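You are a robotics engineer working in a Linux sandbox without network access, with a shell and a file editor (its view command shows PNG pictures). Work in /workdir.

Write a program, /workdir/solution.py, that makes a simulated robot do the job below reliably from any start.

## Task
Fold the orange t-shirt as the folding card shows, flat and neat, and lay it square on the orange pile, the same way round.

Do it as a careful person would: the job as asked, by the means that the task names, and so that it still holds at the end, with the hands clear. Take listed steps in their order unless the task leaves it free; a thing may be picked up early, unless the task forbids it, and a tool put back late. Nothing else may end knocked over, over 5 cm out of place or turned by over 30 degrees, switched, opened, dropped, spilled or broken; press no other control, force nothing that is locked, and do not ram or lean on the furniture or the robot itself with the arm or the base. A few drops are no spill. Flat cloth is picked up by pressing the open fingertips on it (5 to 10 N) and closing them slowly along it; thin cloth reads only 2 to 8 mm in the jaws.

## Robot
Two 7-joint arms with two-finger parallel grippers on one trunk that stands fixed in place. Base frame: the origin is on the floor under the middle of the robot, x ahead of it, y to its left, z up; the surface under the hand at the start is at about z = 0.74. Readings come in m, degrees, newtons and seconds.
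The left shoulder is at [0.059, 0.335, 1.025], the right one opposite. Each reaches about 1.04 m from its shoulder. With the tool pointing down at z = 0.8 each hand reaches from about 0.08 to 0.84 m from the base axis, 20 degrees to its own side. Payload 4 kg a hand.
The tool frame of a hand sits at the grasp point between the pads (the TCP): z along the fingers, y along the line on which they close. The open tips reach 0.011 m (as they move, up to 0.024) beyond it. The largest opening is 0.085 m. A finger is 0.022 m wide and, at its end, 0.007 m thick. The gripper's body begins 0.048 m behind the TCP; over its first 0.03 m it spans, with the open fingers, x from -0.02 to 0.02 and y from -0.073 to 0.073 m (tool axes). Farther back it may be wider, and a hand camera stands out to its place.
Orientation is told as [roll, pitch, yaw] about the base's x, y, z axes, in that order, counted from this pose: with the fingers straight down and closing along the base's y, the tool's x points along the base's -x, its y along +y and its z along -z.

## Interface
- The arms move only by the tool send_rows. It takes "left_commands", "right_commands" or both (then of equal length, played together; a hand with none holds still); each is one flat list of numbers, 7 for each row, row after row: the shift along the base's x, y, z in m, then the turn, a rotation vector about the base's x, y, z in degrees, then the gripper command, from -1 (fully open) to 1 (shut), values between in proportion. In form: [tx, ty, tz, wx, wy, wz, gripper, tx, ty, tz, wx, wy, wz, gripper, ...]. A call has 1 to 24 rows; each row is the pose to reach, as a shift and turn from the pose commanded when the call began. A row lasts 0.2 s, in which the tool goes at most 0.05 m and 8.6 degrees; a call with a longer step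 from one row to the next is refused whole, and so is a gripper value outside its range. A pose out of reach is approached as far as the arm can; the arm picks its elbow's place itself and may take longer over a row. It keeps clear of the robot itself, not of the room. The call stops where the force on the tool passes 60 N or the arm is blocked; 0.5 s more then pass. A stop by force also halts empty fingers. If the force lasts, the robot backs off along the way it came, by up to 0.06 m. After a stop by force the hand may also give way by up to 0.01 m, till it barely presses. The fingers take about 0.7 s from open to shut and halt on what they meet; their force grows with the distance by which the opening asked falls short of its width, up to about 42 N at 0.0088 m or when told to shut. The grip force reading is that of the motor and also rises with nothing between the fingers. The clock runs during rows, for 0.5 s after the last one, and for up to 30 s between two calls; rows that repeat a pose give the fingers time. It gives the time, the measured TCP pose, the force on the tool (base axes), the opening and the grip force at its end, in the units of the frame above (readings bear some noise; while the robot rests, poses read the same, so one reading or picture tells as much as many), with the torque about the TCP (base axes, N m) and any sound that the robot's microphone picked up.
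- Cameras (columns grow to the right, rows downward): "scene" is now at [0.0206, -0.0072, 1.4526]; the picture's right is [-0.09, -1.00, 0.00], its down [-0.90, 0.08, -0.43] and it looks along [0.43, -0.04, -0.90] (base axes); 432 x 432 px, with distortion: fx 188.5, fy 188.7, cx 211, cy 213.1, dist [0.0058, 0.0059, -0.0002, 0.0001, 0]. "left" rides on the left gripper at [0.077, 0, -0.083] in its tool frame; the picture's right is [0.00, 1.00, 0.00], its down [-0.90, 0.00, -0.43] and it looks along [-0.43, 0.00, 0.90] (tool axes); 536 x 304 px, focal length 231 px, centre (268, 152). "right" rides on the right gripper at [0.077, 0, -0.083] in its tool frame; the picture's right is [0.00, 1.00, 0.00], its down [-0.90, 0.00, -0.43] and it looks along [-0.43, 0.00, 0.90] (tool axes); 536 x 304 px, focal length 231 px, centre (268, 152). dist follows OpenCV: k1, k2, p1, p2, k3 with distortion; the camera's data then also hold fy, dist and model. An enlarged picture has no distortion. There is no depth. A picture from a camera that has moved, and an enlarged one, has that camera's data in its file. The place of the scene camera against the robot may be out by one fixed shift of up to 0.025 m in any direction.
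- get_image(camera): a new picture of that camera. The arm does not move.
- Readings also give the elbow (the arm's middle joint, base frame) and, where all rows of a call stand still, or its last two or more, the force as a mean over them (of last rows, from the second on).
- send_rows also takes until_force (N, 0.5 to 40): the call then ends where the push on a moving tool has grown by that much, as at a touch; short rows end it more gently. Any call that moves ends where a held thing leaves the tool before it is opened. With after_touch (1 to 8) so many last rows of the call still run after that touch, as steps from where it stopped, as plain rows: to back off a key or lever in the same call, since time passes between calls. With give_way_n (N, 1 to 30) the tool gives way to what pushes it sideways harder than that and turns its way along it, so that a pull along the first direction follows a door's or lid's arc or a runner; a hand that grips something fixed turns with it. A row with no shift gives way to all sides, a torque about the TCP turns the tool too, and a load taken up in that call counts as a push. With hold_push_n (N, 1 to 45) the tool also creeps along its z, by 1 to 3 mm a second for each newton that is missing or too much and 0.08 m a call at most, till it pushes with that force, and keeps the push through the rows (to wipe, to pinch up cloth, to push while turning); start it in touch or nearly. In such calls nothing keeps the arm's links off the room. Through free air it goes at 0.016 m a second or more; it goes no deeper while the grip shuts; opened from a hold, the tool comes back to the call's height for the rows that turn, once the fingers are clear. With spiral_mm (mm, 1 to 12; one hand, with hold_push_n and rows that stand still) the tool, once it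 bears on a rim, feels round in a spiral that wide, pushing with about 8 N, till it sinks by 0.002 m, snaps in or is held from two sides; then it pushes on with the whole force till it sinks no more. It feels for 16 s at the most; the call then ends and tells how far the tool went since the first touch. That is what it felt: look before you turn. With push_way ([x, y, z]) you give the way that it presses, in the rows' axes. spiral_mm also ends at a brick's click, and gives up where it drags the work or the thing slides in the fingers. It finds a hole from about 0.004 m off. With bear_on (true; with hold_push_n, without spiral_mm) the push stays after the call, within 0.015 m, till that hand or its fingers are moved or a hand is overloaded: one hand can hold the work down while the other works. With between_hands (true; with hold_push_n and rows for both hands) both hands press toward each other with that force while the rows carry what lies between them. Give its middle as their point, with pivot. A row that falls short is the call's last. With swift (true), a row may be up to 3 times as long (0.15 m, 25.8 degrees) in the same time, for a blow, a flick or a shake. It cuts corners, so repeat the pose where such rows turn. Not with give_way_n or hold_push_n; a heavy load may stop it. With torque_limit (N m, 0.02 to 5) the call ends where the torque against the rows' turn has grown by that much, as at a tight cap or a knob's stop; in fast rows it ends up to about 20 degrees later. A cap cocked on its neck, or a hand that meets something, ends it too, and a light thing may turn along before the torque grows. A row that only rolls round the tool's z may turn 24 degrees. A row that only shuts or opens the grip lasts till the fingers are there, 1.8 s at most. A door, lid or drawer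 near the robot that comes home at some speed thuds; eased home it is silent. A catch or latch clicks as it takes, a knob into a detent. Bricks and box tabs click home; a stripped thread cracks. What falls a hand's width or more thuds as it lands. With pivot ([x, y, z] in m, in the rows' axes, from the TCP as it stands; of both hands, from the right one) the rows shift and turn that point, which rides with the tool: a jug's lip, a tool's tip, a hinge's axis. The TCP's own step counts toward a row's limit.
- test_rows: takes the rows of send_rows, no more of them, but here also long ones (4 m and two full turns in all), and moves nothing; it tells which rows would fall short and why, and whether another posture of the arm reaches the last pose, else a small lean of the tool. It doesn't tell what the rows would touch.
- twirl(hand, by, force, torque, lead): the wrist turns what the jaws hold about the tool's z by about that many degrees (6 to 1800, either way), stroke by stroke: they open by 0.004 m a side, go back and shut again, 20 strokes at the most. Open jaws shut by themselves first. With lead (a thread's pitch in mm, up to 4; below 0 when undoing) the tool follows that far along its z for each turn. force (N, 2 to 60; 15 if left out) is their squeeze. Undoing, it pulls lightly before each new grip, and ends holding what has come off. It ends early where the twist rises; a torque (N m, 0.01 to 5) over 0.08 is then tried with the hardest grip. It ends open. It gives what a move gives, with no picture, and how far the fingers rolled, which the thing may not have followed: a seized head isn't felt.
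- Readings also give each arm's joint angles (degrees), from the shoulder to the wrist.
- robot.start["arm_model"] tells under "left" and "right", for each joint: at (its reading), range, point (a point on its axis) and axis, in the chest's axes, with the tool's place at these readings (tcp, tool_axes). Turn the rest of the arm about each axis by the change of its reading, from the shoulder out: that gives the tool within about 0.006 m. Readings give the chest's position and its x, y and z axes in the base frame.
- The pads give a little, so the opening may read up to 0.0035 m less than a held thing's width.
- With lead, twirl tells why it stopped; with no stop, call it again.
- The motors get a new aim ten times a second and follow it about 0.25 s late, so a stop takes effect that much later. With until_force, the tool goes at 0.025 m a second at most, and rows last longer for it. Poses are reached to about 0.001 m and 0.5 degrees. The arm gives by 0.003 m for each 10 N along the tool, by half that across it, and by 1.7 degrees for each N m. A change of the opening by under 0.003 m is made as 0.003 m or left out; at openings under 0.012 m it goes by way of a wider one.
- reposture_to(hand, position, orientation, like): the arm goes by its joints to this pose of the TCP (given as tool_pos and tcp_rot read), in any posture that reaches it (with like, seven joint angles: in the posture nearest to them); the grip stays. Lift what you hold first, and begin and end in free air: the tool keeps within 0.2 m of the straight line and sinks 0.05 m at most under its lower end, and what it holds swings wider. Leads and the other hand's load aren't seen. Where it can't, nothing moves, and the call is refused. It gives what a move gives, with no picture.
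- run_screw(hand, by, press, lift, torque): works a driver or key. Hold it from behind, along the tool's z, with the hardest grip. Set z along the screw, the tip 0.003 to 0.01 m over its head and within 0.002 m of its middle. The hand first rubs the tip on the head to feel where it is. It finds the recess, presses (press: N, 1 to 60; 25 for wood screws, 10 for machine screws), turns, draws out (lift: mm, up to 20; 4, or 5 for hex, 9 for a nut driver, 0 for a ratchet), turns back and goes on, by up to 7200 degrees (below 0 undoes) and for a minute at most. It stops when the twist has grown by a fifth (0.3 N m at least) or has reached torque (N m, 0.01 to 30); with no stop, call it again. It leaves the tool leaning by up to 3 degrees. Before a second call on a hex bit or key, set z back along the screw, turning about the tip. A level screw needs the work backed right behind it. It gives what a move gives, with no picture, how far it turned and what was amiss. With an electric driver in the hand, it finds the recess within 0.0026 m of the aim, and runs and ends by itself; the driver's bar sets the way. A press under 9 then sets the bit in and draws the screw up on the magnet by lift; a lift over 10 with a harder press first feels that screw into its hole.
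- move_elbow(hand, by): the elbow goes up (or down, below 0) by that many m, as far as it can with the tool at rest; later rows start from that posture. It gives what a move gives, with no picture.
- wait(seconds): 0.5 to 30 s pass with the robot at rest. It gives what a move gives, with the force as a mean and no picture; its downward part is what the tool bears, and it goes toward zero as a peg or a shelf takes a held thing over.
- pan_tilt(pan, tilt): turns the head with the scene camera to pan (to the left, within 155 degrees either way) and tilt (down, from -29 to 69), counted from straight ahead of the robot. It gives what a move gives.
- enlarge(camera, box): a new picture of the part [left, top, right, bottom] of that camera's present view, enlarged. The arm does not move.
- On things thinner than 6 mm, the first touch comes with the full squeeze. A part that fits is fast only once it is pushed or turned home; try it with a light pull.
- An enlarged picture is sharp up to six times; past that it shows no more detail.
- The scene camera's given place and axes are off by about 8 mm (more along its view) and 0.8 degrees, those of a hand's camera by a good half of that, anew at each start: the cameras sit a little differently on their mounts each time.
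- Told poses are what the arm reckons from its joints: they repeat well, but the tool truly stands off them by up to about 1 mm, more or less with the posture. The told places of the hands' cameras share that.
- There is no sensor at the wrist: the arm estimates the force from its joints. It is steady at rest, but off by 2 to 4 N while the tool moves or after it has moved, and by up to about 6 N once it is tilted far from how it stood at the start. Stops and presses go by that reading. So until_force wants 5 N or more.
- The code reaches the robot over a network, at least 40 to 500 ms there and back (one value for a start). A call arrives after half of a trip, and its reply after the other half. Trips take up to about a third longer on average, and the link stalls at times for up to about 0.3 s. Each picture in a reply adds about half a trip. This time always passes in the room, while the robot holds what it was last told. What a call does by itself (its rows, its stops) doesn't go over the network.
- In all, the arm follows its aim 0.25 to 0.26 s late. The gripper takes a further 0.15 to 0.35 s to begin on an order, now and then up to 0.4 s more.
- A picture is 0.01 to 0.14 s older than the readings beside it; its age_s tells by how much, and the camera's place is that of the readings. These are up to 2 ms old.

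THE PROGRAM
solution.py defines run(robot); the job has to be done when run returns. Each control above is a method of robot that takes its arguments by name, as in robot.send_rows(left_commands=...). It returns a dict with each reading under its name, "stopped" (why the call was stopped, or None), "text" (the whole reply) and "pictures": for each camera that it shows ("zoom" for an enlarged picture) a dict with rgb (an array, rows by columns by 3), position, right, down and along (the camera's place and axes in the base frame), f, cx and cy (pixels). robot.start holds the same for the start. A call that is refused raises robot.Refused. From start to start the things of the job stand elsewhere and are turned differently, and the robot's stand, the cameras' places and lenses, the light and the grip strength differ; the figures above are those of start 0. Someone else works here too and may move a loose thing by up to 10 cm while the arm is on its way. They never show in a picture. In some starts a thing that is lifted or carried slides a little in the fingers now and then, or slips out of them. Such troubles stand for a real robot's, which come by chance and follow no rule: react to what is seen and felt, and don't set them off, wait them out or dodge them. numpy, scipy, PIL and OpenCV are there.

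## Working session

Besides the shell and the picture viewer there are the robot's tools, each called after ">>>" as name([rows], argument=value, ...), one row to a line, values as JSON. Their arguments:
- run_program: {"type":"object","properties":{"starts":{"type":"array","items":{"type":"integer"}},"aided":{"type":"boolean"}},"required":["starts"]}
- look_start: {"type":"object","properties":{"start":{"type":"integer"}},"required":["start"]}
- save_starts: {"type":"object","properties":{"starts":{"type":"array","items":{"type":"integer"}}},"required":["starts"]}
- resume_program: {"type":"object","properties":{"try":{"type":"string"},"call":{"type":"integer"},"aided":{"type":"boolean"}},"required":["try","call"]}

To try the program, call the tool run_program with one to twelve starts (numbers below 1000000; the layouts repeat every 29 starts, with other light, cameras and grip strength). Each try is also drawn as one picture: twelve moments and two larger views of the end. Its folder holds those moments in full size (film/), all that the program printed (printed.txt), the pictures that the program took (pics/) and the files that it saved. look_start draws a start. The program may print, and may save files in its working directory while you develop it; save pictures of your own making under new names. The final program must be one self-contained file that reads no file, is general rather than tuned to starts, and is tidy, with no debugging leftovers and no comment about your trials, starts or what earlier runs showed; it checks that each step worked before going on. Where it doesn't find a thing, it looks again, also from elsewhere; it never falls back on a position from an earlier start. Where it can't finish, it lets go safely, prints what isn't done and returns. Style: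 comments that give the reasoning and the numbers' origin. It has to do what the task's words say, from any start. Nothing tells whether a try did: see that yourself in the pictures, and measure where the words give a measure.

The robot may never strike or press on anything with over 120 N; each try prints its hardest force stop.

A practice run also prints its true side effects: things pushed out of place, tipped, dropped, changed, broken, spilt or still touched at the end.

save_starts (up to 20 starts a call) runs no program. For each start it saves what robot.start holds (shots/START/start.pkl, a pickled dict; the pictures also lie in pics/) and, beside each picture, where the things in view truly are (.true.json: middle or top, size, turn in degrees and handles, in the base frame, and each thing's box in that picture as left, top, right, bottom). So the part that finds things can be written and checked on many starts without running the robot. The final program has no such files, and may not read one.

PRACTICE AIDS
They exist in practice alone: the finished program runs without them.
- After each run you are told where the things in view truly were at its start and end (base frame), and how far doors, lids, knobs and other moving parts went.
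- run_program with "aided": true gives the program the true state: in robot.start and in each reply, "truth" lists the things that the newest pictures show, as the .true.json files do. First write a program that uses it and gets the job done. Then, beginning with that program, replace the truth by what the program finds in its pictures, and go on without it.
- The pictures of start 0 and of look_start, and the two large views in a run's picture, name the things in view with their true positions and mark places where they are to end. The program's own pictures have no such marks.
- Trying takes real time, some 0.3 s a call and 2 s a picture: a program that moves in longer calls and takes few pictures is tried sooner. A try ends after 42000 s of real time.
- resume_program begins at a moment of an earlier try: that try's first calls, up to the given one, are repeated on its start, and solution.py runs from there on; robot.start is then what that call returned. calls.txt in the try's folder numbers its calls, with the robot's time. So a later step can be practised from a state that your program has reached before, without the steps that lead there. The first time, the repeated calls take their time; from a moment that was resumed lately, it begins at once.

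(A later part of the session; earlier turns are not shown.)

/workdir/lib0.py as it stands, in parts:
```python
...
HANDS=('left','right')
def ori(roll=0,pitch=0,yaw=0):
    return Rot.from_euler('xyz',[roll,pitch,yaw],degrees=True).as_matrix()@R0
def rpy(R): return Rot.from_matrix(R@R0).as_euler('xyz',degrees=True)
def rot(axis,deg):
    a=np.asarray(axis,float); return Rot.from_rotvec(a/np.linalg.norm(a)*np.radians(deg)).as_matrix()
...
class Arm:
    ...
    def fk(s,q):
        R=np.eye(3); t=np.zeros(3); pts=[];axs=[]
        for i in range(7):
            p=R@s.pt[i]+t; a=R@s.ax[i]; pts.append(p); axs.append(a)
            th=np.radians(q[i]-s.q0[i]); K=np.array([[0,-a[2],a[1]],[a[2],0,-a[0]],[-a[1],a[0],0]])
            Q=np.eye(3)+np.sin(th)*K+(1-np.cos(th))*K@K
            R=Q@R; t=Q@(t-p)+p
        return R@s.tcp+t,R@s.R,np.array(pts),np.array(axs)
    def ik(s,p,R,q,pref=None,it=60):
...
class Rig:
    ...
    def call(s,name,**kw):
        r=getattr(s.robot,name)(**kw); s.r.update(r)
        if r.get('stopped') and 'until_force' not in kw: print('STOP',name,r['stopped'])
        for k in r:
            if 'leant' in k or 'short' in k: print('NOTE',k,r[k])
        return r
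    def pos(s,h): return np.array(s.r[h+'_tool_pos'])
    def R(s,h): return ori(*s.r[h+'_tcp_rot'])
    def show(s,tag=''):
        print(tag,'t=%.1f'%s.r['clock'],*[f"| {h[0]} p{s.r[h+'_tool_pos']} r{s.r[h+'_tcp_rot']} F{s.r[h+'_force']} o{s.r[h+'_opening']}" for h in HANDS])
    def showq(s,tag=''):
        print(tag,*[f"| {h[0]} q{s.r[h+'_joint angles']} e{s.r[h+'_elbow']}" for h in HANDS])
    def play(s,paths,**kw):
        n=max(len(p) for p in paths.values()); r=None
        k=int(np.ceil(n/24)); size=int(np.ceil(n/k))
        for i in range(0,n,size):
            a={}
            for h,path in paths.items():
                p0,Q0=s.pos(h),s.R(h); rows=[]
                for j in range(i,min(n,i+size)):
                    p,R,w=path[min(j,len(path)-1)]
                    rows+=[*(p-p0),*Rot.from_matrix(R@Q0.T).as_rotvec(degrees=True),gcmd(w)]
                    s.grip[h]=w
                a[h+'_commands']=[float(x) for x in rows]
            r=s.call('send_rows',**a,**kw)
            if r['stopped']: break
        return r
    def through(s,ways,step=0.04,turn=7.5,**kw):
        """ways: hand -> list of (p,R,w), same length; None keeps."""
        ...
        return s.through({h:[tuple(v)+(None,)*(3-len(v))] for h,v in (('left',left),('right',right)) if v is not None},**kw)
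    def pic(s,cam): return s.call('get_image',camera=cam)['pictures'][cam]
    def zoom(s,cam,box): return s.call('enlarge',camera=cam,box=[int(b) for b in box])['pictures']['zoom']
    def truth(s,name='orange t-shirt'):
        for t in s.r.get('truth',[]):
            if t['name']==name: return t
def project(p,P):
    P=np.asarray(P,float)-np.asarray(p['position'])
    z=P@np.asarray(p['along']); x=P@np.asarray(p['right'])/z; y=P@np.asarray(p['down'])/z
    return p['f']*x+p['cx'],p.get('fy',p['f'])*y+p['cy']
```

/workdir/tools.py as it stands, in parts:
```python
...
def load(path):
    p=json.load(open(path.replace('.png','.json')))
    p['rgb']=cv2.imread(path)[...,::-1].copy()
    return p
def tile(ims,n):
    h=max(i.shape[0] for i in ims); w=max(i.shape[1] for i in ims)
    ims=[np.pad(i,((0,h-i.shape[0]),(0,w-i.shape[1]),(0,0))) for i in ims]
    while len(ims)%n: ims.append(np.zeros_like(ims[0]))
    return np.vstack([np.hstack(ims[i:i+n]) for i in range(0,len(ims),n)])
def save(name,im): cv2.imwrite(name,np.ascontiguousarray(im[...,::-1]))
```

>>> run_program(starts=[0], aided=true)

```text
start 0: the program ran to its end; ended at 21 s after 18 calls; force stops 0; side effects: child tee is still touched; picture: runs/004_start0/film.png
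truly, at the start (base frame, m): orange t-shirt middle [0.521, 0.037, 0.742], its own corners (two of the hem, then the upper outer ends) [[0.282, 0.193, 0.742], [0.298, -0.14, 0.742], [0.648, -0.209, 0.743], [0.623, 0.294, 0.742]], the middle of its top edge [0.724, 0.047, 0.742], 100% lying open; folded orange t-shirt middle [0.463, 0.46, 0.771], turned -121.0 degrees; folded orange t-shirt middle [0.471, 0.463, 0.75], turned -123.0 degrees; folding card middle [0.845, 0.199, 0.873], turned -87.0 degrees
truly, at the end (base frame, m): orange t-shirt middle [0.488, 0.007, 0.759], its own corners (two of the hem, then the upper outer ends) [[0.242, 0.11, 0.742], [0.3, -0.116, 0.839], [0.595, -0.225, 0.742], [0.572, 0.264, 0.743]], the middle of its top edge [0.686, 0.022, 0.742], 90% lying open; folded orange t-shirt middle [0.463, 0.46, 0.771], turned -121.0 degrees; folded orange t-shirt middle [0.471, 0.463, 0.75], turned -123.0 degrees
, 0.0594, 0.8003] r[-44.8, -0.2, 0.0] F[-1.1, 1.3, -0.6] o0.0851 | r p[0.3479, -0.0991, 0.7649] r[0.3, 0.1, 0.2] F[0.9, -0.8, 2.0] o0.04
close t=12.4 | l p[0.3474, 0.0594, 0.8003] r[-44.8, -0.2, 0.1] F[-1.1, 1.1, -0.9] o0.0851 | r p[0.3487, -0.0992, 0.7661] r[0.3, 0.0, 0.3] F[1.1, -0.7, 7.1] o0.0205
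close t=16.0 | l p[0.3474, 0.0594, 0.8003] r[-44.8, -0.2, 0.0] F[-1.1, 1.2, -0.8] o0.0851 | r p[0.3489, -0.0989, 0.7663] r[0.4, -0.3, 0.0] F[1.2, -1.1, 6.6] o0.0037
.0989, 0.7663]
right_tcp_rot: [0.4, -0.3, 0.0]
right_force: [1.2, -1.1, 6.6]
right_mean force: [0.71, -0.88, 7.03]
right_moment: [0.02, 0.15, 0.06]
right_opening: 0.0037
right_grip_force: 34.8
right_joint angles: [14.9, 41.4, -33.3, 120.5, 45.1, 30.6, 98.2]
right_elbow: [0.328, -0.265, 1.343]
right joints allow a turn about the tool's z of: [360.0, -100.0]
chest position: [-0.0001, 0.0001, 1.0249]
chest axes: [[1.0, 0.0, 0.0001], [0.0, 1.0, 0.0], [-0.0001, 0.0, 1.0]]
head pan, tilt: [-5.4, 64.3]
lift t=17.6 | l p[0.3475, 0.0594, 0.8003] r[-44.8, -0.2, 0.1] F[-1.3, 1.2, -0.8] o0.0851 | r p[0.3481, -0.1001, 0.7834] r[-0.1, 0.3, 0.0] F[-0.6, -0.3, -1.1] o0.0037
{'name': 'orange t-shirt', 'centre': [0.514, 0.028, 0.743], 'corners': [[0.269, 0.169, 0.742], [0.301, -0.121, 0.743], [0.645, -0.212, 0.742], [0.606, 0.288, 0.743]], 'top_z': 0.777, 'own_corners': [[0.269, 0.169, 0.742], [0.301, -0.121, 0.743], [0.645, -0.212, 0.742], [0.606, 0.288, 0.743]], 'lies_open': 1.0, 'neck': [0.717, 0.045, 0.742]}
lift t=19.0 | l p[0.3475, 0.0594, 0.8002] r[-44.8, -0.2, 0.1] F[-1.3, 1.3, -0.6] o0.0851 | r p[0.3481, -0.0993, 0.8235] r[0.4, 0.3, 0.5] F[0.3, -0.2, -2.3] o0.0037
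{'name': 'orange t-shirt', 'centre': [0.508, 0.023, 0.748], 'corners': [[0.261, 0.156, 0.742], [0.3, -0.117, 0.78], [0.633, -0.214, 0.742], [0.597, 0.282, 0.743]], 'top_z': 0.815, 'own_corners': [[0.261, 0.156, 0.742], [0.3, -0.117, 0.78], [0.633, -0.214, 0.742], [0.597, 0.282, 0.743]], 'lies_open': 0.99, 'neck': [0.71, 0.04, 0.742]}
lift t=20.6 | l p[0.3475, 0.0594, 0.8002] r[-44.8, -0.1, 0.0] F[-1.2, 1.1, -0.8] o0.0851 | r p[0.3479, -0.0998, 0.8836] r[0.4, 0.1, 0.0] F[-1.2, -1.0, -2.1] o0.0037
{'name': 'orange t-shirt', 'centre': [0.488, 0.007, 0.759], 'corners': [[0.242, 0.11, 0.742], [0.585, -0.232, 0.742], [0.707, -0.031, 0.742], [0.561, 0.27, 0.743]], 'top_z': 0.872, 'own_corners': [[0.242, 0.11, 0.742], [0.301, -0.116, 0.839], [0.595, -0.225, 0.742], [0.572, 0.264, 0.743]], 'lies_open': 0.9, 'neck': [0.686, 0.022, 0.742]}
353.91960883140564
```

```bash
cd /workdir; head -c 2500 runs/004_start0/printed.txt; cat runs/004_start0/calls.txt; ls -l --time-style=full-iso runs/004_start0/pics | grep png; python3 - <<'E'
from tools import *
import glob
fs=sorted(glob.glob('runs/004_start0/pics/*.png'))[3:]
save('v/a.png',tile([load(f)['rgb'] for f in fs],3))
E
```

```text
 t=2.4 | l p[0.4003, 0.1003, 0.8599] r[-0.2, 0.1, 45.0] F[-1.5, 1.7, -1.3] o0.0851 | r p[0.3479, -0.1002, 0.8019] r[-0.2, 0.1, -0.2] F[0.2, -1.1, 0.3] o0.04
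 | l q[17.6, 29.7, -22.8, 108.6, 15.7, 44.6, 86.1] e[0.2592, 0.273, 1.3912] | r q[11.3, 37.6, -38.6, 118.9, 39.4, 37.1, 102.9] e[0.3099, -0.2869, 1.361]
 t=5.1 | l p[0.3474, 0.0595, 0.8007] r[-44.7, -0.2, 0.1] F[-0.7, 1.3, 0.1] o0.0851 | r p[0.348, -0.1003, 0.802] r[-0.2, 0.0, -0.2] F[-0.2, -1.3, 0.1] o0.04
 | l q[-24.2, 56.8, -49.4, 135.0, 40.1, -7.7, 133.8] e[0.3759, 0.48, 1.2589] | r q[11.3, 37.6, -38.6, 118.9, 39.4, 37.0, 102.8] e[0.3099, -0.2869, 1.361]
.5]
right_elbow: [0.3293, -0.265, 1.3419]
right joints allow a turn about the tool's z of: [360.0, -100.0]
chest position: [0.0, 0.0001, 1.0249]
chest axes: [[1.0, 0.0, 0.0], [0.0, 1.0, 0.0], [0.0, 0.0, 1.0]]
head pan, tilt: [-5.4, 64.3]
stopped in row 12 (right hand): the force on the tool changed by as much as was asked; the commanded pose now lies on the row's line, as far along as the tool got
touch t=8.3 | l p[0.3475, 0.0594, 0.8003] r[-44.8, -0.2, 0.0] F[-1.1, 1.3, -0.6] o0.0851 | r p[0.3479, -0.0991, 0.7649] r[0.3, 0.1, 0.2] F[0.9, -0.8, 2.0] o0.04
close t=12.4 | l p[0.3474, 0.0594, 0.8003] r[-44.8, -0.2, 0.1] F[-1.1, 1.1, -0.9] o0.0851 | r p[0.3487, -0.0992, 0.7661] r[0.3, 0.0, 0.3] F[1.1, -0.7, 7.1] o0.0205
close t=16.0 | l p[0.3474, 0.0594, 0.8003] r[-44.8, -0.2, 0.0] F[-1.1, 1.2, -0.8] o0.0851 | r p[0.3489, -0.0989, 0.7663] r[0.4, -0.3, 0.0] F[1.2, -1.1, 6.6] o0.0037
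.0989, 0.7663]
right_tcp_rot: [0.4, -0.3, 0.0]
right_force: [1.2, -1.1, 6.6]
right_mean force: [0.71, -0.88, 7.03]
right_moment: [0.02, 0.15, 0.06]
right_opening: 0.0037
right_grip_force: 34.8
right_joint angles: [14.9, 41.4, -33.3, 120.5, 45.1, 30.6, 98.2]
right_elbow: [0.328, -0.265, 1.343]
right joints allow a turn about the tool's z of: [360.0, -100.0]
chest position: [-0.0001, 0.0001, 1.0249]
chest axes: [[1.0, 0.0, 0.0001], [0.0, 1.0, 0.0], [-0.0001, 0.0, 1.0]]
head pan, tilt: [-5.4, 64.3]
lift t=17.6 | l p[0.3475, 0.0594, 0.8003] r[-44.8, -0.2, 0.1] F[-1.3, 1.2, -0.8] o0.0851 | r p[0.3481, -0.1001, 0.7834] r[-0.1, 0.3, 0.0] F[-0.6, -0.3, -1.1] o0.0037
{'name': 'orange t-shirt', 'centre': [0.514, 0.028, 0.743], 'corners': [[0.269, 0.169, 0.742], [0.301, -0.121, 0.743], [0.645, -0.212, 0.742], [0.606, 0.288, 0.743]], 'top_z': 0.777, 'own_corners': [[0.269, 0.169, 0.742], [0.301, -0.121, 0.743], [0.645, -0.212, 0.742], [0.606, 0.288, 0.743]], 'lies_open': 1.0, 'neck': [01 2.4 s send_rows
2 5.1 s send_rows
3 5.2 s get_image
4 8.3 s send_rows
5 8.5 s get_image
6 12.4 s send_rows
7 12.5 s get_image
8 12.7 s get_image
9 16.0 s send_rows
10 16.1 s get_image
11 16.5 s get_image
12 17.6 s send_rows
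13 17.7 s get_image
14 19.0 s send_rows
15 19.1 s get_image
16 20.6 s send_rows
17 20.7 s get_image
18 21.1 s get_image
-rw-r--r-- 1 agent agent 228983 1970-01-01 00:00:00.000000000 +0000 000_left.png
-rw-r--r-- 1 agent agent 235919 1970-01-01 00:00:00.000000000 +0000 000_right.png
-rw-r--r-- 1 agent agent 216235 1970-01-01 00:00:00.000000000 +0000 000_scene.png
-rw-r--r-- 1 agent agent 210810 1970-01-01 00:00:00.000000000 +0000 004_left.png
-rw-r--r-- 1 agent agent 208645 1970-01-01 00:00:00.000000000 +0000 006_left.png
-rw-r--r-- 1 agent agent 209581 1970-01-01 00:00:00.000000000 +0000 009_left.png
-rw-r--r-- 1 agent agent 228579 1970-01-01 00:00:00.000000000 +0000 010_right.png
-rw-r--r-- 1 agent agent 206612 1970-01-01 00:00:00.000000000 +0000 012_left.png
-rw-r--r-- 1 agent agent 232407 1970-01-01 00:00:00.000000000 +0000 013_right.png
-rw-r--r-- 1 agent agent 212449 1970-01-01 00:00:00.000000000 +0000 016_left.png
-rw-r--r-- 1 agent agent 217394 1970-01-01 00:00:00.000000000 +0000 018_left.png
-rw-r--r-- 1 agent agent 225368 1970-01-01 00:00:00.000000000 +0000 020_left.png
-rw-r--r-- 1 agent agent 246278 1970-01-01 00:00:00.000000000 +0000 021_right.png
```

View /workdir/v/a.png

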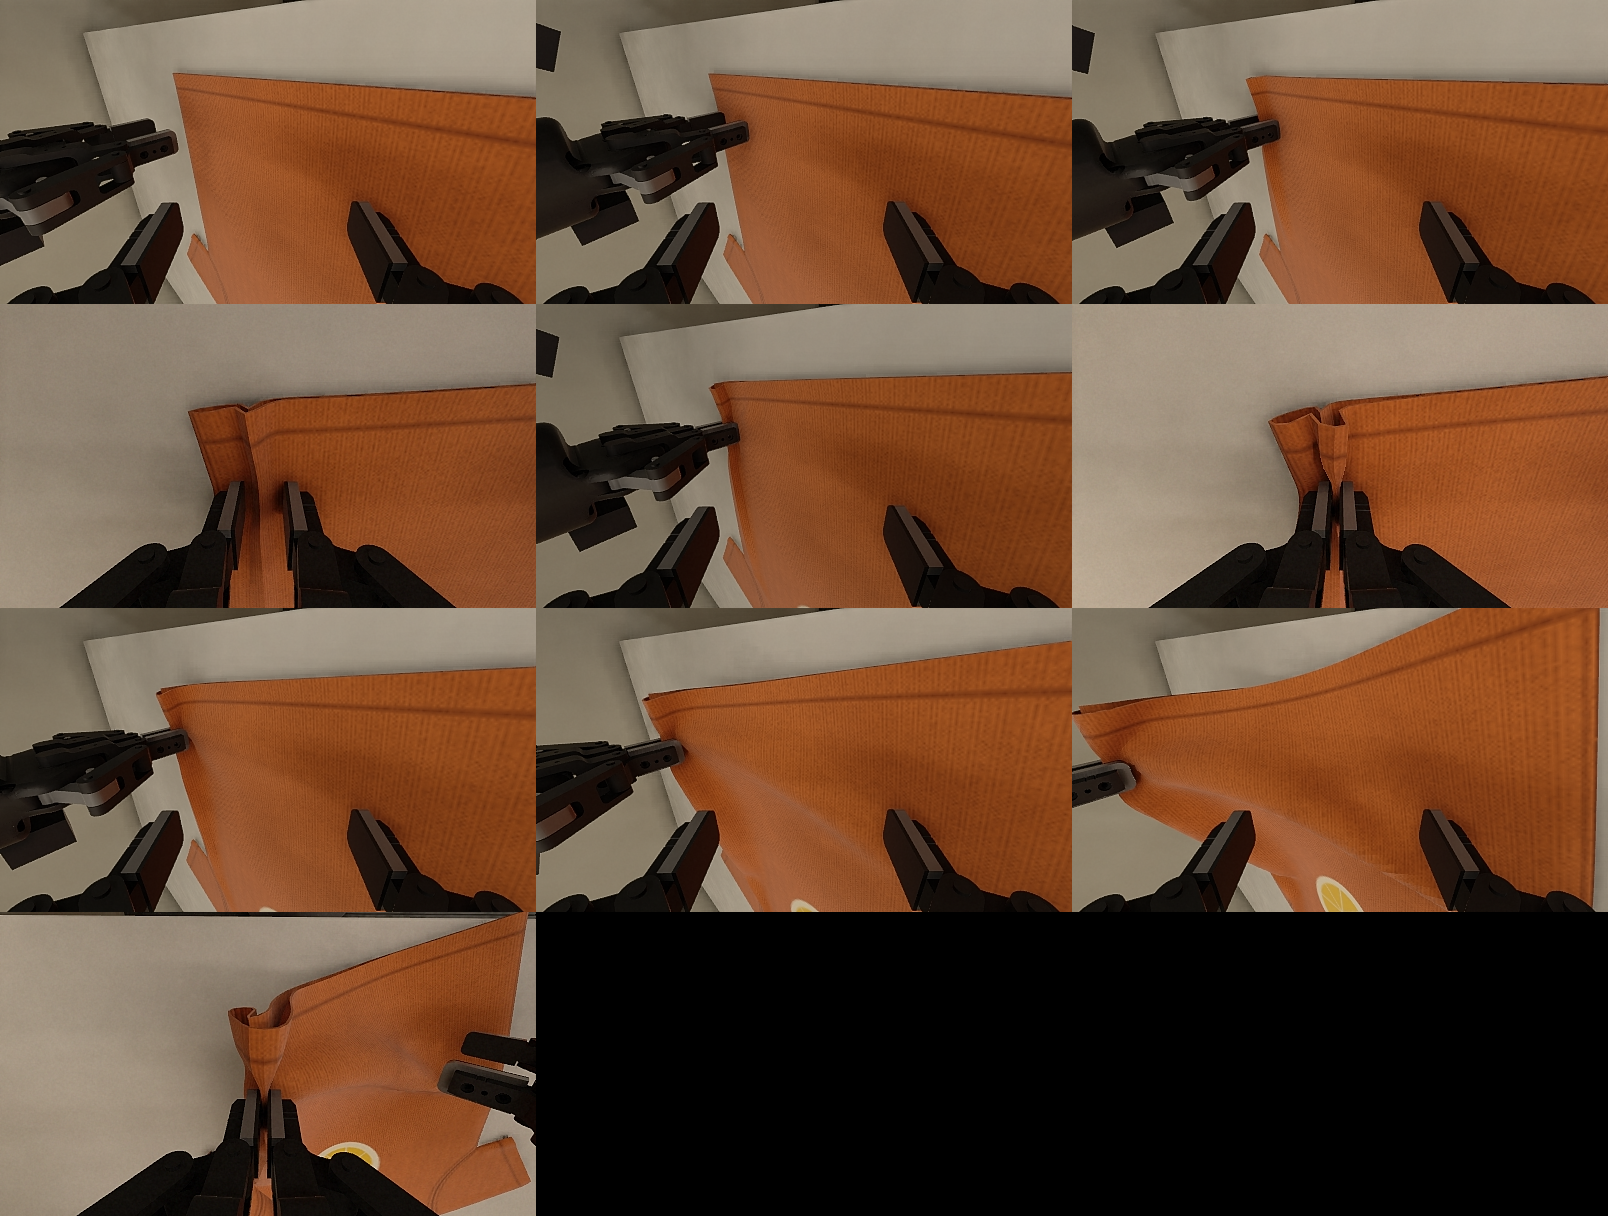

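```bash
cd /workdir; which gcc g++ cc clang; python3 -c "import numba" ; pip list 2>/dev/null | head -50; cat > t1.py <<'E'
from lib0 import *
import pickle
np.set_printoptions(precision=1,suppress=True)
d=pickle.load(open('shots/0/start.pkl','rb'))
A={h:Arm(d['arm_model'][h],np.array(d['chest position'])) for h in HANDS}
def track(h,q,p1,R1,n=30):
    p0,Q0,_,_=A[h].fk(q); rv=Rot.from_matrix(R1@Q0.T).as_rotvec()
    for i in range(1,n+1):
        q,e=A[h].ik(p0+(np.array(p1)-p0)*i/n,Rot.from_rotvec(rv*i/n).as_matrix()@Q0,q,it=4)
    return q
q=track('right',A['right'].q0,[0.3479,-0.1002,0.8019],ori()); print(q,'obs [11.3, 37.6, -38.6, 118.9, 39.4, 37.1, 102.9]')
q=track('right',[11.3, 37.6, -38.6, 118.9, 39.4, 37.1, 102.9],[0.3489,-0.0989,0.7663],ori()); print(q,'obs [14.9, 41.4, -33.3, 120.5, 45.1, 30.6, 98.2]')
q=track('left',A['left'].q0,[0.4003,0.1003,0.8599],ori(0,0,45)); print(q,'obs [17.6, 29.7, -22.8, 108.6, 15.7, 44.6, 86.1]')
q=track('left',[17.6, 29.7, -22.8, 108.6, 15.7, 44.6, 86.1],[0.3474, 0.0595, 0.8007],ori(-45,0,0)); print(q,'obs [-24.2, 56.8, -49.4, 135.0, 40.1, -7.7, 133.8]')
q=track('left',A['left'].q0,[0.4117, 0.5122, 1.0592],ori()); print(q,'obs [-77.2, 32.2, -81.2, 88.5, 31.4, 86.3, 175.4]')
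q=track('right',A['right'].q0,[0.3809, -0.4512, 1.0498],ori()); print(q,'obs [-81.6, 21.3, -82.9, 99.5, 23.2, 78.1, 175.2]')
for s in [1,2,8,6,13]:
    d=pickle.load(open(f'shots/{s}/start.pkl','rb')); print(s,d['left_joint angles'],d['right_joint angles'],d['right_tcp_rot'])
E
python3 t1.py
```

```text
[ 11.3  37.4 -38.3 119.1  39.2  36.6 103.3] obs [11.3, 37.6, -38.6, 118.9, 39.4, 37.1, 102.9]
[ 15.   41.5 -33.3 120.1  44.6  31.3  98.7] obs [14.9, 41.4, -33.3, 120.5, 45.1, 30.6, 98.2]
[ 18.1  29.7 -22.1 108.4  15.4  44.7  86.4] obs [17.6, 29.7, -22.8, 108.6, 15.7, 44.6, 86.1]
[-24.6  57.4 -49.8 134.8  39.3  -7.3 134.8] obs [-24.2, 56.8, -49.4, 135.0, 40.1, -7.7, 133.8]
[-76.5  31.1 -79.5  88.6  30.6  85.8 175. ] obs [-77.2, 32.2, -81.2, 88.5, 31.4, 86.3, 175.4]
[-80.8  21.8 -81.3  98.5  22.   78.8 175. ] obs [-81.6, 21.3, -82.9, 99.5, 23.2, 78.1, 175.2]
1 [6.0, 34.3, -32.9, 73.9, 18.3, 76.8, 141.6] [14.4, 31.7, 53.1, 76.4, -25.1, 83.8, -142.9] [0.0, -0.1, 0.1]
2 [8.7, 34.9, -31.3, 70.3, 17.4, 79.3, 141.4] [26.9, 32.4, 51.6, 80.1, -25.3, 79.4, -155.1] [-0.1, 0.0, 0.0]
8 [21.6, 23.5, -18.6, 72.1, 7.3, 85.6, 140.7] [34.4, 38.7, 72.5, 86.0, -37.0, 82.3, -140.6] [0.0, -0.1, 0.1]
6 [-29.5, 22.9, -55.7, 84.2, 18.9, 82.8, 153.6] [-0.4, 20.6, -38.4, 86.4, 13.0, 77.5, 140.8] [-0.1, -0.1, 0.0]
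13 [-32.0, 32.1, -65.5, 92.4, 30.0, 75.2, 141.8] [-8.6, 33.8, -45.9, 83.6, 24.7, 73.1, 140.3] [0.0, 0.0, 0.1]which: no gcc in (/usr/local/sbin:/usr/local/bin:/usr/sbin:/usr/bin:/sbin:/bin)
which: no g++ in (/usr/local/sbin:/usr/local/bin:/usr/sbin:/usr/bin:/sbin:/bin)
which: no cc in (/usr/local/sbin:/usr/local/bin:/usr/sbin:/usr/bin:/sbin:/bin)
which: no clang in (/usr/local/sbin:/usr/local/bin:/usr/sbin:/usr/bin:/sbin:/bin)
Traceback (most recent call last):
  File "<string>", line 1, in <module>
    import numba
ModuleNotFoundError: No module named 'numba'
```

```bash
cd /workdir; cat >> lib0.py <<'E'
def upright(arm,side,p,R,lean=0.0):
    """posture with the elbow above the line from shoulder to wrist; side=+1 left"""
    w=p-R[:,2]*0.31-arm.pt[1]; phi=np.degrees(np.arctan2(w[1],w[0]))
    best=None
    for q7 in (-120,0,120):
        q,e=arm.ik(p,R,[-side*phi,30,lean,90,0,60,q7],pref=lambda q:np.radians([0,0,lean-q[2],0,0,0,0])*0.5,it=40)
        c=e*1e4+abs(q[2]-lean)+abs(q[4])*0.2
        if best is None or c<best[0]: best=(c,q)
    return best[1]
def track(arm,q,poses):
    out=[]
    for p1,R1 in poses:
        p0,Q0,_,_=arm.fk(q); rv=Rot.from_matrix(R1@Q0.T).as_rotvec()
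        n=int(max(np.linalg.norm(p1-p0)/0.03,np.linalg.norm(rv)/0.1))+1
        for i in range(1,n+1):
            q,e=arm.ik(p0+(np.array(p1)-p0)*i/n,Rot.from_rotvec(rv*i/n).as_matrix()@Q0,q,it=4)
        out.append((q,e))
    return out
E
cat > t1.py <<'E'
from lib0 import *
import pickle
np.set_printoptions(precision=2,suppress=True,linewidth=200)
d=pickle.load(open('shots/0/start.pkl','rb'))
A={h:Arm(d['arm_model'][h],np.array(d['chest position'])) for h in HANDS}
for xe,yc in [(0.19,0),(0.29,-0.15)]:
  for h,side in (('left',1),('right',-1)):
    Rc=ori(0,0,-90*side); y=yc+side*0.12
    T=lambda a: rot([0,1,0],a)@Rc   # a>0: points to -x
    P=[(np.array([xe+0.05,y,0.85]),Rc),(np.array([xe+0.05,y,0.766]),Rc),(np.array([xe+0.12,y,1.0]),T(0)),(np.array([xe+0.10,y,1.22]),T(0)),(np.array([xe+0.0,y,1.22]),T(20)),(np.array([xe+0.2,y,1.08]),T(20)),(np.array([xe+0.42,y,0.78]),T(0))]
    q=upright(A[h],side,*P[0]); print(h,q)
    for (q,e),p in zip(track(A[h],q,P),P):
        _,_,pts,_=A[h].fk(q); print('  ',p[0],q.round(),round(e,4),pts[3],pts[5])
E
python3 t1.py
```

```text
left [  49.12   15.96    0.    133.22    0.01   30.83 -139.12]
   [0.24 0.12 0.85] [  49.   16.    0.  133.    0.   31. -139.] 0.0 [0.14 0.25 1.43] [0.24 0.12 1.16]
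   [0.24 0.12 0.77] [  49.   31.    0.  138.   -0.   11. -139.] 0.0 [0.21 0.17 1.38] [0.24 0.12 1.08]
   [0.31 0.12 1.  ] [  41.    6.    1.  109.   -0.   65. -130.] 0.0 [0.1  0.31 1.44] [0.31 0.12 1.31]
   [0.29 0.12 1.22] [  42.    1.    0.   73.   -0.  105. -132.] 0.0 [0.07 0.33 1.45] [0.29 0.12 1.53]
   [0.19 0.12 1.22] [  42.    1.    0.   77.  -15.  116. -136.] 0.0 [0.07 0.33 1.45] [0.3  0.12 1.51]
   [0.39 0.12 1.08] [  30.   24.    7.   73.  -11.  102. -113.] 0.0 [0.21 0.25 1.41] [0.5  0.12 1.37]
   [0.61 0.12 0.78] [  26.   53.    9.   74.   -9.   54. -104.] 0.0 [0.37 0.19 1.28] [0.61 0.12 1.09]
right [  49.11   15.94    0.    133.25    0.01   30.8  -139.1 ]
   [ 0.24 -0.12  0.85] [  49.   16.    0.  133.    0.   31. -139.] 0.0 [ 0.14 -0.25  1.43] [ 0.24 -0.12  1.16]
   [ 0.24 -0.12  0.77] [  49.   31.    0.  138.   -0.   11. -139.] 0.0 [ 0.21 -0.17  1.38] [ 0.24 -0.12  1.08]
   [ 0.31 -0.12  1.  ] [  41.    6.    1.  110.   -0.   65. -130.] 0.0 [ 0.1  -0.31  1.44] [ 0.31 -0.12  1.31]
   [ 0.29 -0.12  1.22] [  42.    1.    0.   73.    0.  105. -132.] 0.0 [ 0.07 -0.33  1.45] [ 0.29 -0.12  1.53]
   [ 0.19 -0.12  1.22] [  42.    1.    0.   77.  -15.  116. -136.] 0.0 [ 0.07 -0.33  1.45] [ 0.3  -0.12  1.51]
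   [ 0.39 -0.12  1.08] [  30.   24.    7.   73.  -11.  101. -113.] 0.0 [ 0.21 -0.25  1.41] [ 0.5  -0.12  1.37]
   [ 0.61 -0.12  0.78] [  26.   53.    9.   74.   -9.   54. -104.] 0.0 [ 0.37 -0.19  1.28] [ 0.61 -0.12  1.09]
left [  51.96   33.09    0.01  100.81   -0.     46.11 -141.95]
   [ 0.34 -0.03  0.85] [  52.   33.    0.  101.   -0.   46. -142.] 0.0 [0.21 0.15 1.38] [ 0.34 -0.03  1.16]
   [ 0.34 -0.03  0.77] [  52.   42.    0.  104.   -0.   34. -142.] 0.0 [0.24 0.11 1.34] [ 0.34 -0.03  1.08]
   [ 0.41 -0.03  1.  ] [  46.   28.    0.   77.   -0.   74. -136.] 0.0 [0.2  0.19 1.4 ] [ 0.41 -0.03  1.31]
   [ 0.39 -0.03  1.22] [  48.   29.    1.   35.   -0.  116. -137.] 0.0 [0.2  0.18 1.39] [ 0.39 -0.03  1.53]
   [ 0.29 -0.03  1.22] [  44.   29.   -7.   39.  -15.  117. -147.] 0.0564 [0.21 0.19 1.39] [ 0.4  -0.03  1.51]
   [ 0.49 -0.03  1.08] [  33.   61.   -5.    2.  -10.  117. -133.] 0.1175 [0.37 0.13 1.23] [ 0.6  -0.03  1.38]
   [ 0.71 -0.03  0.78] [  29.   89.    3.    2.   -3.  101. -119.] 0.1164 [0.43 0.13 1.03] [ 0.7  -0.02  1.03]
right [  11.8    16.88   -0.01  131.63    0.01   31.48 -101.81]
   [ 0.34 -0.27  0.85] [  12.   17.   -0.  132.    0.   31. -102.] 0.0 [ 0.18 -0.31  1.43] [ 0.34 -0.27  1.16]
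   [ 0.34 -0.27  0.77] [  12.   32.    0.  136.   -0.   12. -102.] 0.0 [ 0.28 -0.29  1.38] [ 0.34 -0.27  1.08]
   [ 0.41 -0.27  1.  ] [ 10.   9.   0. 105.  -0.  65. -99.] 0.0 [ 0.13 -0.32  1.44] [ 0.41 -0.27  1.31]
   [ 0.39 -0.27  1.22] [  11.    4.    1.   70.   -0.  106. -100.] 0.0 [ 0.09 -0.33  1.44] [ 0.39 -0.27  1.53]
   [ 0.29 -0.27  1.22] [  10.    5.    0.   73.   -4.  117. -101.] 0.0384 [ 0.09 -0.33  1.44] [ 0.4  -0.27  1.51]
   [ 0.49 -0.27  1.08] [  7.  32.   2.  60.  -3. 108. -96.] 0.0 [ 0.28 -0.31  1.38] [ 0.6  -0.27  1.37]
   [ 0.71 -0.27  0.78] [  6.  61.   3.  54.  -3.  64. -93.] 0.0 [ 0.43 -0.29  1.23] [ 0.71 -0.27  1.09]
```

```bash
cd /workdir; cat >> lib0.py <<'E'
SIDE={'left':1,'right':-1}
UP=np.array([0,0,1.])
def arms(robot):
    d=robot.start; return {h:Arm(d['arm_model'][h],np.array(d['chest position'])) for h in HANDS}
T0=time.time()
def stamp(g,tag): print('[%s] sim %.1f real %.0f'%(tag,g.r['clock'],time.time()-T0))
def repost(g,A,h,p,R,lean=0):
    q=upright(A[h],SIDE[h],np.array(p),R,lean)
    g.call('reposture_to',hand=h,position=[float(x) for x in p],orientation=[float(x) for x in rpy(R)],like=[float(x) for x in q])
def snap(g,c=(0.5,0.0,0.76),half=0.36):
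    p=g.scene; u,v=project(p,c); s=half*p['f']/np.linalg.norm(np.array(c)-p['position'])*1.1
    return g.zoom('scene',[max(0,u-s),max(0,v-s),min(432,u+s),min(432,v+s)])
def tru(g,tag):
    t=g.truth()
    if t: print(tag,'corners',t['own_corners'],'neck',t['neck'],'top',t['top_z'],'open',t['lies_open'])
def pinch(g,spec,w,push=7,n=3,shift=None):
    """spec: hand->(p on table, R)."""
    g.through({h:[([p[0],p[1],0.80],R,w),([p[0],p[1],0.785],R,w)] for h,(p,R) in spec.items()},step=0.04)
    g.through({h:[([p[0],p[1],0.768],R,w)] for h,(p,R) in spec.items()},step=0.009,hold_push_n=push); g.show('pressed')
    paths={}
    for h,(p,R) in spec.items():
        s=np.zeros(3) if shift is None else shift[h]
        paths[h]=[(g.pos(h)+s*t,R,w*(1-t)) for t in np.linspace(0,1,n+1)[1:]]
    g.play(paths,hold_push_n=push); g.show('pinched')
E
cat > exp2.py <<'E'
def run(robot):
    g=Rig(robot); A=arms(robot); g.scene=robot.start['pictures']['scene']
    sh=g.truth(); c=np.array(sh['own_corners']); cen=np.array(sh['centre']); neck=np.array(sh['neck'])
    hem=(c[0]+c[1])/2; u=neck-hem; u[2]=0; L=np.linalg.norm(u); u/=L; v=np.cross(UP,u); yaw=np.degrees(np.arctan2(u[1],u[0]))
    key=(round(cen[0],3),round(cen[1],3))
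    mode={(0.521,0.037):'H1',(0.511,0.037):'H2',(0.45,-0.003):'side',(0.476,-0.013):'S'}[key]
    print(mode)
    view=lambda: snap(g,(cen[0],cen[1],0.8),0.42)
    if mode[0]=='H':
        w,d={'H1':(0.035,0.025),'H2':(0.05,0.005)}[mode]
        spec={h:(hem+u*d+v*SIDE[h]*0.12,ori(0,0,yaw-90*SIDE[h])) for h in HANDS}
        for h in HANDS: repost(g,A,h,spec[h][0]+[0,0,0.15],spec[h][1]); stamp(g,'repost')
        g.showq()
        pinch(g,spec,w); stamp(g,'pinch'); g.pic('left'); g.pic('right')
        x0=hem[0]; yc=0.0
        def W(x,z,tilt=0,f=1): return {h:(np.array([x,hem[1]*(1-f)+yc*f+SIDE[h]*0.12,z]),rot([0,1,0],tilt)@ori(0,0,yaw*(1-f)-90*SIDE[h]),0) for h in HANDS}
        def thru(ws,**kw): g.through({h:[x[h] for x in ws] for h in HANDS},**kw)
        thru([W(x0+0.05,0.85,0,0.2),W(x0+0.09,1.0,0,0.6),W(x0+0.07,1.21)],step=0.03); g.show('up'); view(); tru(g,'up'); g.pic('left')
        thru([W(x0+0.0,1.22),W(x0-0.07,1.21)],step=0.03); view(); tru(g,'back')
        thru([W(x0-0.03,1.17),W(x0+0.09,1.08)],step=0.02); view(); tru(g,'lay1'); g.pic('left')
        thru([W(x0+0.28,0.88),W(x0+0.38,0.785)],step=0.025); view(); tru(g,'lay2'); g.pic('left'); stamp(g,'laid')
        g.through({h:[(g.pos(h),None,0.04)] for h in HANDS}); g.pic('left')
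        g.through({h:[(g.pos(h)+[0.01,0,0.06],None,None),(g.pos(h)+[-0.05,SIDE[h]*0.2,0.15],None,None)] for h in HANDS}); view(); tru(g,'end'); g.pic('left'); g.pic('right')
    elif mode=='S':
        w=0.035
        spec={h:(neck-u*0.055+v*SIDE[h]*0.14,ori(0,0,yaw-90*SIDE[h])) for h in HANDS}
        for h in HANDS: repost(g,A,h,spec[h][0]+[-0.05,0,0.15],spec[h][1]); stamp(g,'repost')
        g.showq()
        pinch(g,spec,w); stamp(g,'pinch'); g.pic('left'); g.pic('right')
        x0=hem[0]; yc=0.0
        def W(x,z,tilt=0,f=1): return {h:(np.array([x,neck[1]*(1-f)+yc*f+SIDE[h]*0.14,z]),rot([0,1,0],tilt)@ori(0,0,yaw*(1-f)-90*SIDE[h]),0) for h in HANDS}
        def thru(ws,**kw): g.through({h:[x[h] for x in ws] for h in HANDS},**kw)
        thru([W(x0+0.36,0.85,0,0.2),W(x0+0.33,1.0,-15,0.6),W(x0+0.35,1.19,-40)],step=0.03); g.show('up'); view(); tru(g,'up'); g.pic('left')
        thru([W(x0+0.42,1.19,-45)],step=0.03); view(); tru(g,'back')
        thru([W(x0+0.39,1.13,-45),W(x0+0.28,1.04,-45)],step=0.02); view(); tru(g,'lay1'); g.pic('left')
        thru([W(x0+0.12,0.87,-30),W(x0+0.03,0.785,-20)],step=0.025); view(); tru(g,'lay2'); g.pic('left'); stamp(g,'laid'); g.show()
        g.through({h:[(g.pos(h),None,0.04)] for h in HANDS}); g.pic('left')
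        g.through({h:[(g.pos(h)+[-0.01,0,0.06],None,None),(g.pos(h)+[0.2,SIDE[h]*0.2,0.15],ori(0,0,-90*SIDE[h]),None)] for h in HANDS}); view(); tru(g,'end'); g.pic('left'); g.pic('right')
    else:
        w=0.03
        a={'left':0.166-0.022,'right':0.21}; s={'left':0.03,'right':0.335}
        spec={'left':(hem+u*s['left']-v*a['left'],ori(0,0,yaw)),'right':(hem+u*s['right']-v*a['right'],ori(0,0,yaw))}
        for h in HANDS[::-1]: repost(g,A,h,spec[h][0]+[0,0,0.12],spec[h][1],-20); stamp(g,'repost')
        g.showq()
        pinch(g,spec,w); stamp(g,'pinch'); g.pic('left'); g.pic('right')
        def W(t):
            o={}
            for h in HANDS:
                r=a[h]-w/2-0.085
                tilt=-25*t
                R=rot(u,tilt)@spec[h][1]
                tip=hem+u*s[h]-v*(0.085+(r+w/2*(1-t))*np.cos(np.pi*t))+UP*(0.75*r*np.sin(np.pi*t)+0.012*t)
                o[h]=(tip-R[:,2]*0.024,R,0)
            return o
        def thru(ws,**kw): g.through({h:[x[h] for x in ws] for h in HANDS},**kw)
        thru([W(t) for t in np.linspace(0.08,0.5,7)],step=0.03); view(); tru(g,'up'); g.pic('left'); g.pic('right')
        thru([W(t) for t in np.linspace(0.58,1,7)],step=0.03); view(); tru(g,'over'); g.pic('left'); g.pic('right'); g.show(); stamp(g,'laid')
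        g.through({h:[(g.pos(h),None,0.035)] for h in HANDS}); g.pic('left'); g.pic('right')
        g.through({h:[(g.pos(h)+[0,0.03,0.04],None,None),(g.pos(h)+[0,0.03,0.12],None,None)] for h in HANDS}); view(); tru(g,'end'); g.pic('left'); g.pic('right')
        g.through({h:[(g.pos(h)+[0,SIDE[h]*0.2,0.05],None,None)] for h in HANDS}); view(); tru(g,'end')
    stamp(g,'done')
E
cat lib0.py exp2.py > solution.py
cat > fake.py <<'E'
"""kinematic stand-in for the robot, to catch slips of the pen before a slow run"""
import pickle,json,sys,numpy as np
from lib0 import *
class Fake:
    class Refused(Exception): pass
    def __init__(s,n):
        s.start=pickle.load(open(f'shots/{n}/start.pkl','rb')); s.start['truth']=json.load(open(f'shots/{n}/pics/000_scene.true.json'))['things']
        s.A=arms(s); s.q={h:s.A[h].q0.copy() for h in HANDS}; s.t=0; s.w={h:.085 for h in HANDS}; s.miny=0
    def rd(s):
        r={'clock':s.t,'stopped':None,'text':'','pictures':{}}
        for h in HANDS:
            p,R,pts,_=s.A[h].fk(s.q[h]); r[h+'_tool_pos']=p.round(4).tolist(); r[h+'_tcp_rot']=rpy(R).round(1).tolist(); r[h+'_joint angles']=s.q[h].round(1).tolist(); r[h+'_elbow']=pts[3].round(3).tolist(); r[h+'_force']=[0,0,0]; r[h+'_opening']=round(max(s.w[h],0.004),4)
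        return r
    def send_rows(s,**kw):
        for h in HANDS:
            if h+'_commands' in kw:
                rows=np.array(kw[h+'_commands']).reshape(-1,7); assert len(rows)<=24
                p0,R0_,_,_=s.A[h].fk(s.q[h]); last=np.zeros(7); worst=0
                for r in rows:
                    assert np.linalg.norm(r[:3]-last[:3])<=0.0501,r
                    assert np.degrees((Rot.from_rotvec(r[3:6],degrees=True)*Rot.from_rotvec(last[3:6],degrees=True).inv()).magnitude())<=8.61
                    last=r
                    s.q[h],e=s.A[h].ik(p0+r[:3],Rot.from_rotvec(r[3:6],degrees=True).as_matrix()@R0_,s.q[h],it=8); worst=max(worst,e)
                    s.miny=min(s.miny,s.A[h].fk(s.q[h])[2][:,1].min())
                if worst>0.002: print('!!! short',h,round(worst,3),s.q[h].round())
                s.w[h]=(1-r[6])*0.0425
        s.t+=0.2*len(rows)+0.7
        return s.rd()
    def reposture_to(s,hand,position,orientation,like):
        s.q[hand],e=s.A[hand].ik(np.array(position),ori(*orientation),like); s.t+=3
        if e>0.002: print('!!! repost short')
        return s.rd()
    def wait(s,seconds): s.t+=seconds; return s.rd()
    def get_image(s,camera): return dict(s.rd(),pictures=s.start['pictures'])
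    def enlarge(s,camera,box): return dict(s.rd(),pictures={'zoom':s.start['pictures'][camera]})
if __name__=='__main__':
    import solution
    for n in sys.argv[1:]:
        f=Fake(int(n)); solution.run(f); print('miny',f.miny,'t',f.t)
E
python3 fake.py 0 19 3 5 | grep -v corners | cut -c1-220
```

```text
H1
[repost] sim 3.0 real 0
[repost] sim 6.0 real 0
 | l q[36.0, 13.4, 0.0, 124.3, 0.0, 42.3, -128.7] e[0.142, 0.277, 1.434] | r q[42.2, 18.2, 0.0, 117.0, 0.0, 44.8, -129.4] e[0.161, -0.246, 1.425]
pressed t=8.6 | l p[0.3093, 0.1475, 0.768] r[-0.0, 0.0, -87.3] F[0, 0, 0] o0.035 | r p[0.3206, -0.0922, 0.768] r[0.0, 0.0, 92.7] F[0, 0, 0] o0.035
pinched t=9.9 | l p[0.3093, 0.1475, 0.768] r[-0.0, 0.0, -87.3] F[0, 0, 0] o0.004 | r p[0.3206, -0.0922, 0.768] r[0.0, 0.0, 92.7] F[0, 0, 0] o0.004
[pinch] sim 9.9 real 0
up t=14.0 | l p[0.36, 0.12, 1.21] r[0.0, 0.0, -90.0] F[0, 0, 0] o0.004 | r p[0.36, -0.12, 1.21] r[0.0, 0.0, 90.0] F[0, 0, 0] o0.004
[laid] sim 23.1 real 0
[done] sim 26.3 real 0
miny -0.36241824130762873 t 26.3
H2
[repost] sim 3.0 real 0
[repost] sim 6.0 real 0
 | l q[38.5, 10.6, 0.0, 128.2, -0.0, 41.1, -129.8] e[0.124, 0.286, 1.438] | r q[46.6, 15.9, 0.0, 120.5, 0.0, 43.6, -135.3] e[0.143, -0.25, 1.429]
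pressed t=8.6 | l p[0.2817, 0.152, 0.768] r[-0.0, 0.0, -88.6] F[0, 0, 0] o0.05 | r p[0.2873, -0.0879, 0.768] r[-0.0, 0.0, 91.4] F[0, 0, 0] o0.05
pinched t=9.9 | l p[0.2817, 0.152, 0.768] r[-0.0, 0.0, -88.7] F[0, 0, 0] o0.004 | r p[0.2873, -0.0879, 0.768] r[-0.0, 0.0, 91.3] F[0, 0, 0] o0.004
[pinch] sim 9.9 real 0
up t=14.2 | l p[0.3495, 0.12, 1.21] r[0.0, 0.0, -90.0] F[0, 0, 0] o0.004 | r p[0.3495, -0.12, 1.21] r[-0.0, 0.0, 90.0] F[0, 0, 0] o0.004
[laid] sim 23.3 real 1
[done] sim 26.5 real 1
miny -0.36686539966714055 t 26.5
side
[repost] sim 3.0 real 1
[repost] sim 6.0 real 1
 | l q[56.2, 40.3, -20.0, 86.7, 15.5, 55.7, 98.4] e[0.215, 0.108, 1.347] | r q[1.3, 39.8, -20.0, 87.8, 15.5, 55.1, 155.1] e[0.328, -0.33, 1.35]
pressed t=8.4 | l p[0.2515, -0.15, 0.768] r[-0.0, 0.0, 1.0] F[0, 0, 0] o0.03 | r p[0.5575, -0.2106, 0.768] r[-0.0, 0.0, 1.0] F[0, 0, 0] o0.03
pinched t=9.7 | l p[0.2515, -0.15, 0.768] r[0.0, 0.0, 1.0] F[0, 0, 0] o0.004 | r p[0.5575, -0.2106, 0.768] r[-0.0, 0.0, 1.0] F[0, 0, 0] o0.004
[pinch] sim 9.7 real 1
 t=13.9 | l p[0.2496, -0.0368, 0.7758] r[-25.0, -0.0, 0.9] F[0, 0, 0] o0.004 | r p[0.5533, 0.0344, 0.7758] r[-25.0, -0.0, 0.9] F[0, 0, 0] o0.004
[laid] sim 13.9 real 1
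[done] sim 18.2 real 1
miny -0.33731560824251333 t 18.2
S
[repost] sim 3.0 real 1
[repost] sim 6.0 real 1
 | l q[20.9, 39.1, -0.0, 79.3, -0.0, 61.6, -114.2] e[0.31, 0.24, 1.351] | r q[19.5, 40.7, -0.0, 76.3, 0.0, 63.0, -106.2] e[0.32, -0.244, 1.344]
pressed t=8.6 | l p[0.616, 0.1356, 0.768] r[0.0, 0.0, -86.7] F[0, 0, 0] o0.035 | r p[0.6321, -0.1439, 0.768] r[0.0, -0.0, 93.3] F[0, 0, 0] o0.035
pinched t=9.9 | l p[0.616, 0.1356, 0.768] r[0.0, 0.0, -86.7] F[0, 0, 0] o0.004 | r p[0.6321, -0.1439, 0.768] r[-0.0, -0.0, 93.3] F[0, 0, 0] o0.004
[pinch] sim 9.9 real 1
up t=13.8 | l p[0.595, 0.14, 1.19] r[40.0, 0.0, -90.0] F[0, 0, 0] o0.004 | r p[0.595, -0.14, 1.19] r[-40.0, -0.0, 90.0] F[0, 0, 0] o0.004
!!! short left 0.052 [  89.   34.   40.  145.   29.   -9. -175.]
!!! short right 0.052 [  89.   34.   40.  145.   29.   -9. -175.]
[laid] sim 21.9 real 1
 t=21.9 | l p[0.2994, 0.1007, 0.7941] r[22.4, -3.2, -91.6] F[0, 0, 0] o0.004 | r p[0.2994, -0.1007, 0.7942] r[-22.4, -3.2, 91.6] F[0, 0, 0] o0.004
[done] sim 25.5 real 1
miny -0.33522371673802565 t 25.5
/workdir/lib0.py:32: RuntimeWarning: divide by zero encountered in scalar divide
  d*=min(1,0.3/np.abs(d).max())
```

```bash
cd /workdir; sed -i 's/W(x0+0.12,0.87,-30),W(x0+0.03,0.785,-20)/W(x0+0.12,0.87,-15),W(x0+0.03,0.785,0)/' exp2.py; sed -i 's|d\*=min(1,0.3/np.abs(d).max())|d*=0.3/max(0.3,np.abs(d).max())|' lib0.py; cat lib0.py exp2.py > solution.py; python3 fake.py 5 | grep '!!'
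```

```text
(no output)
```

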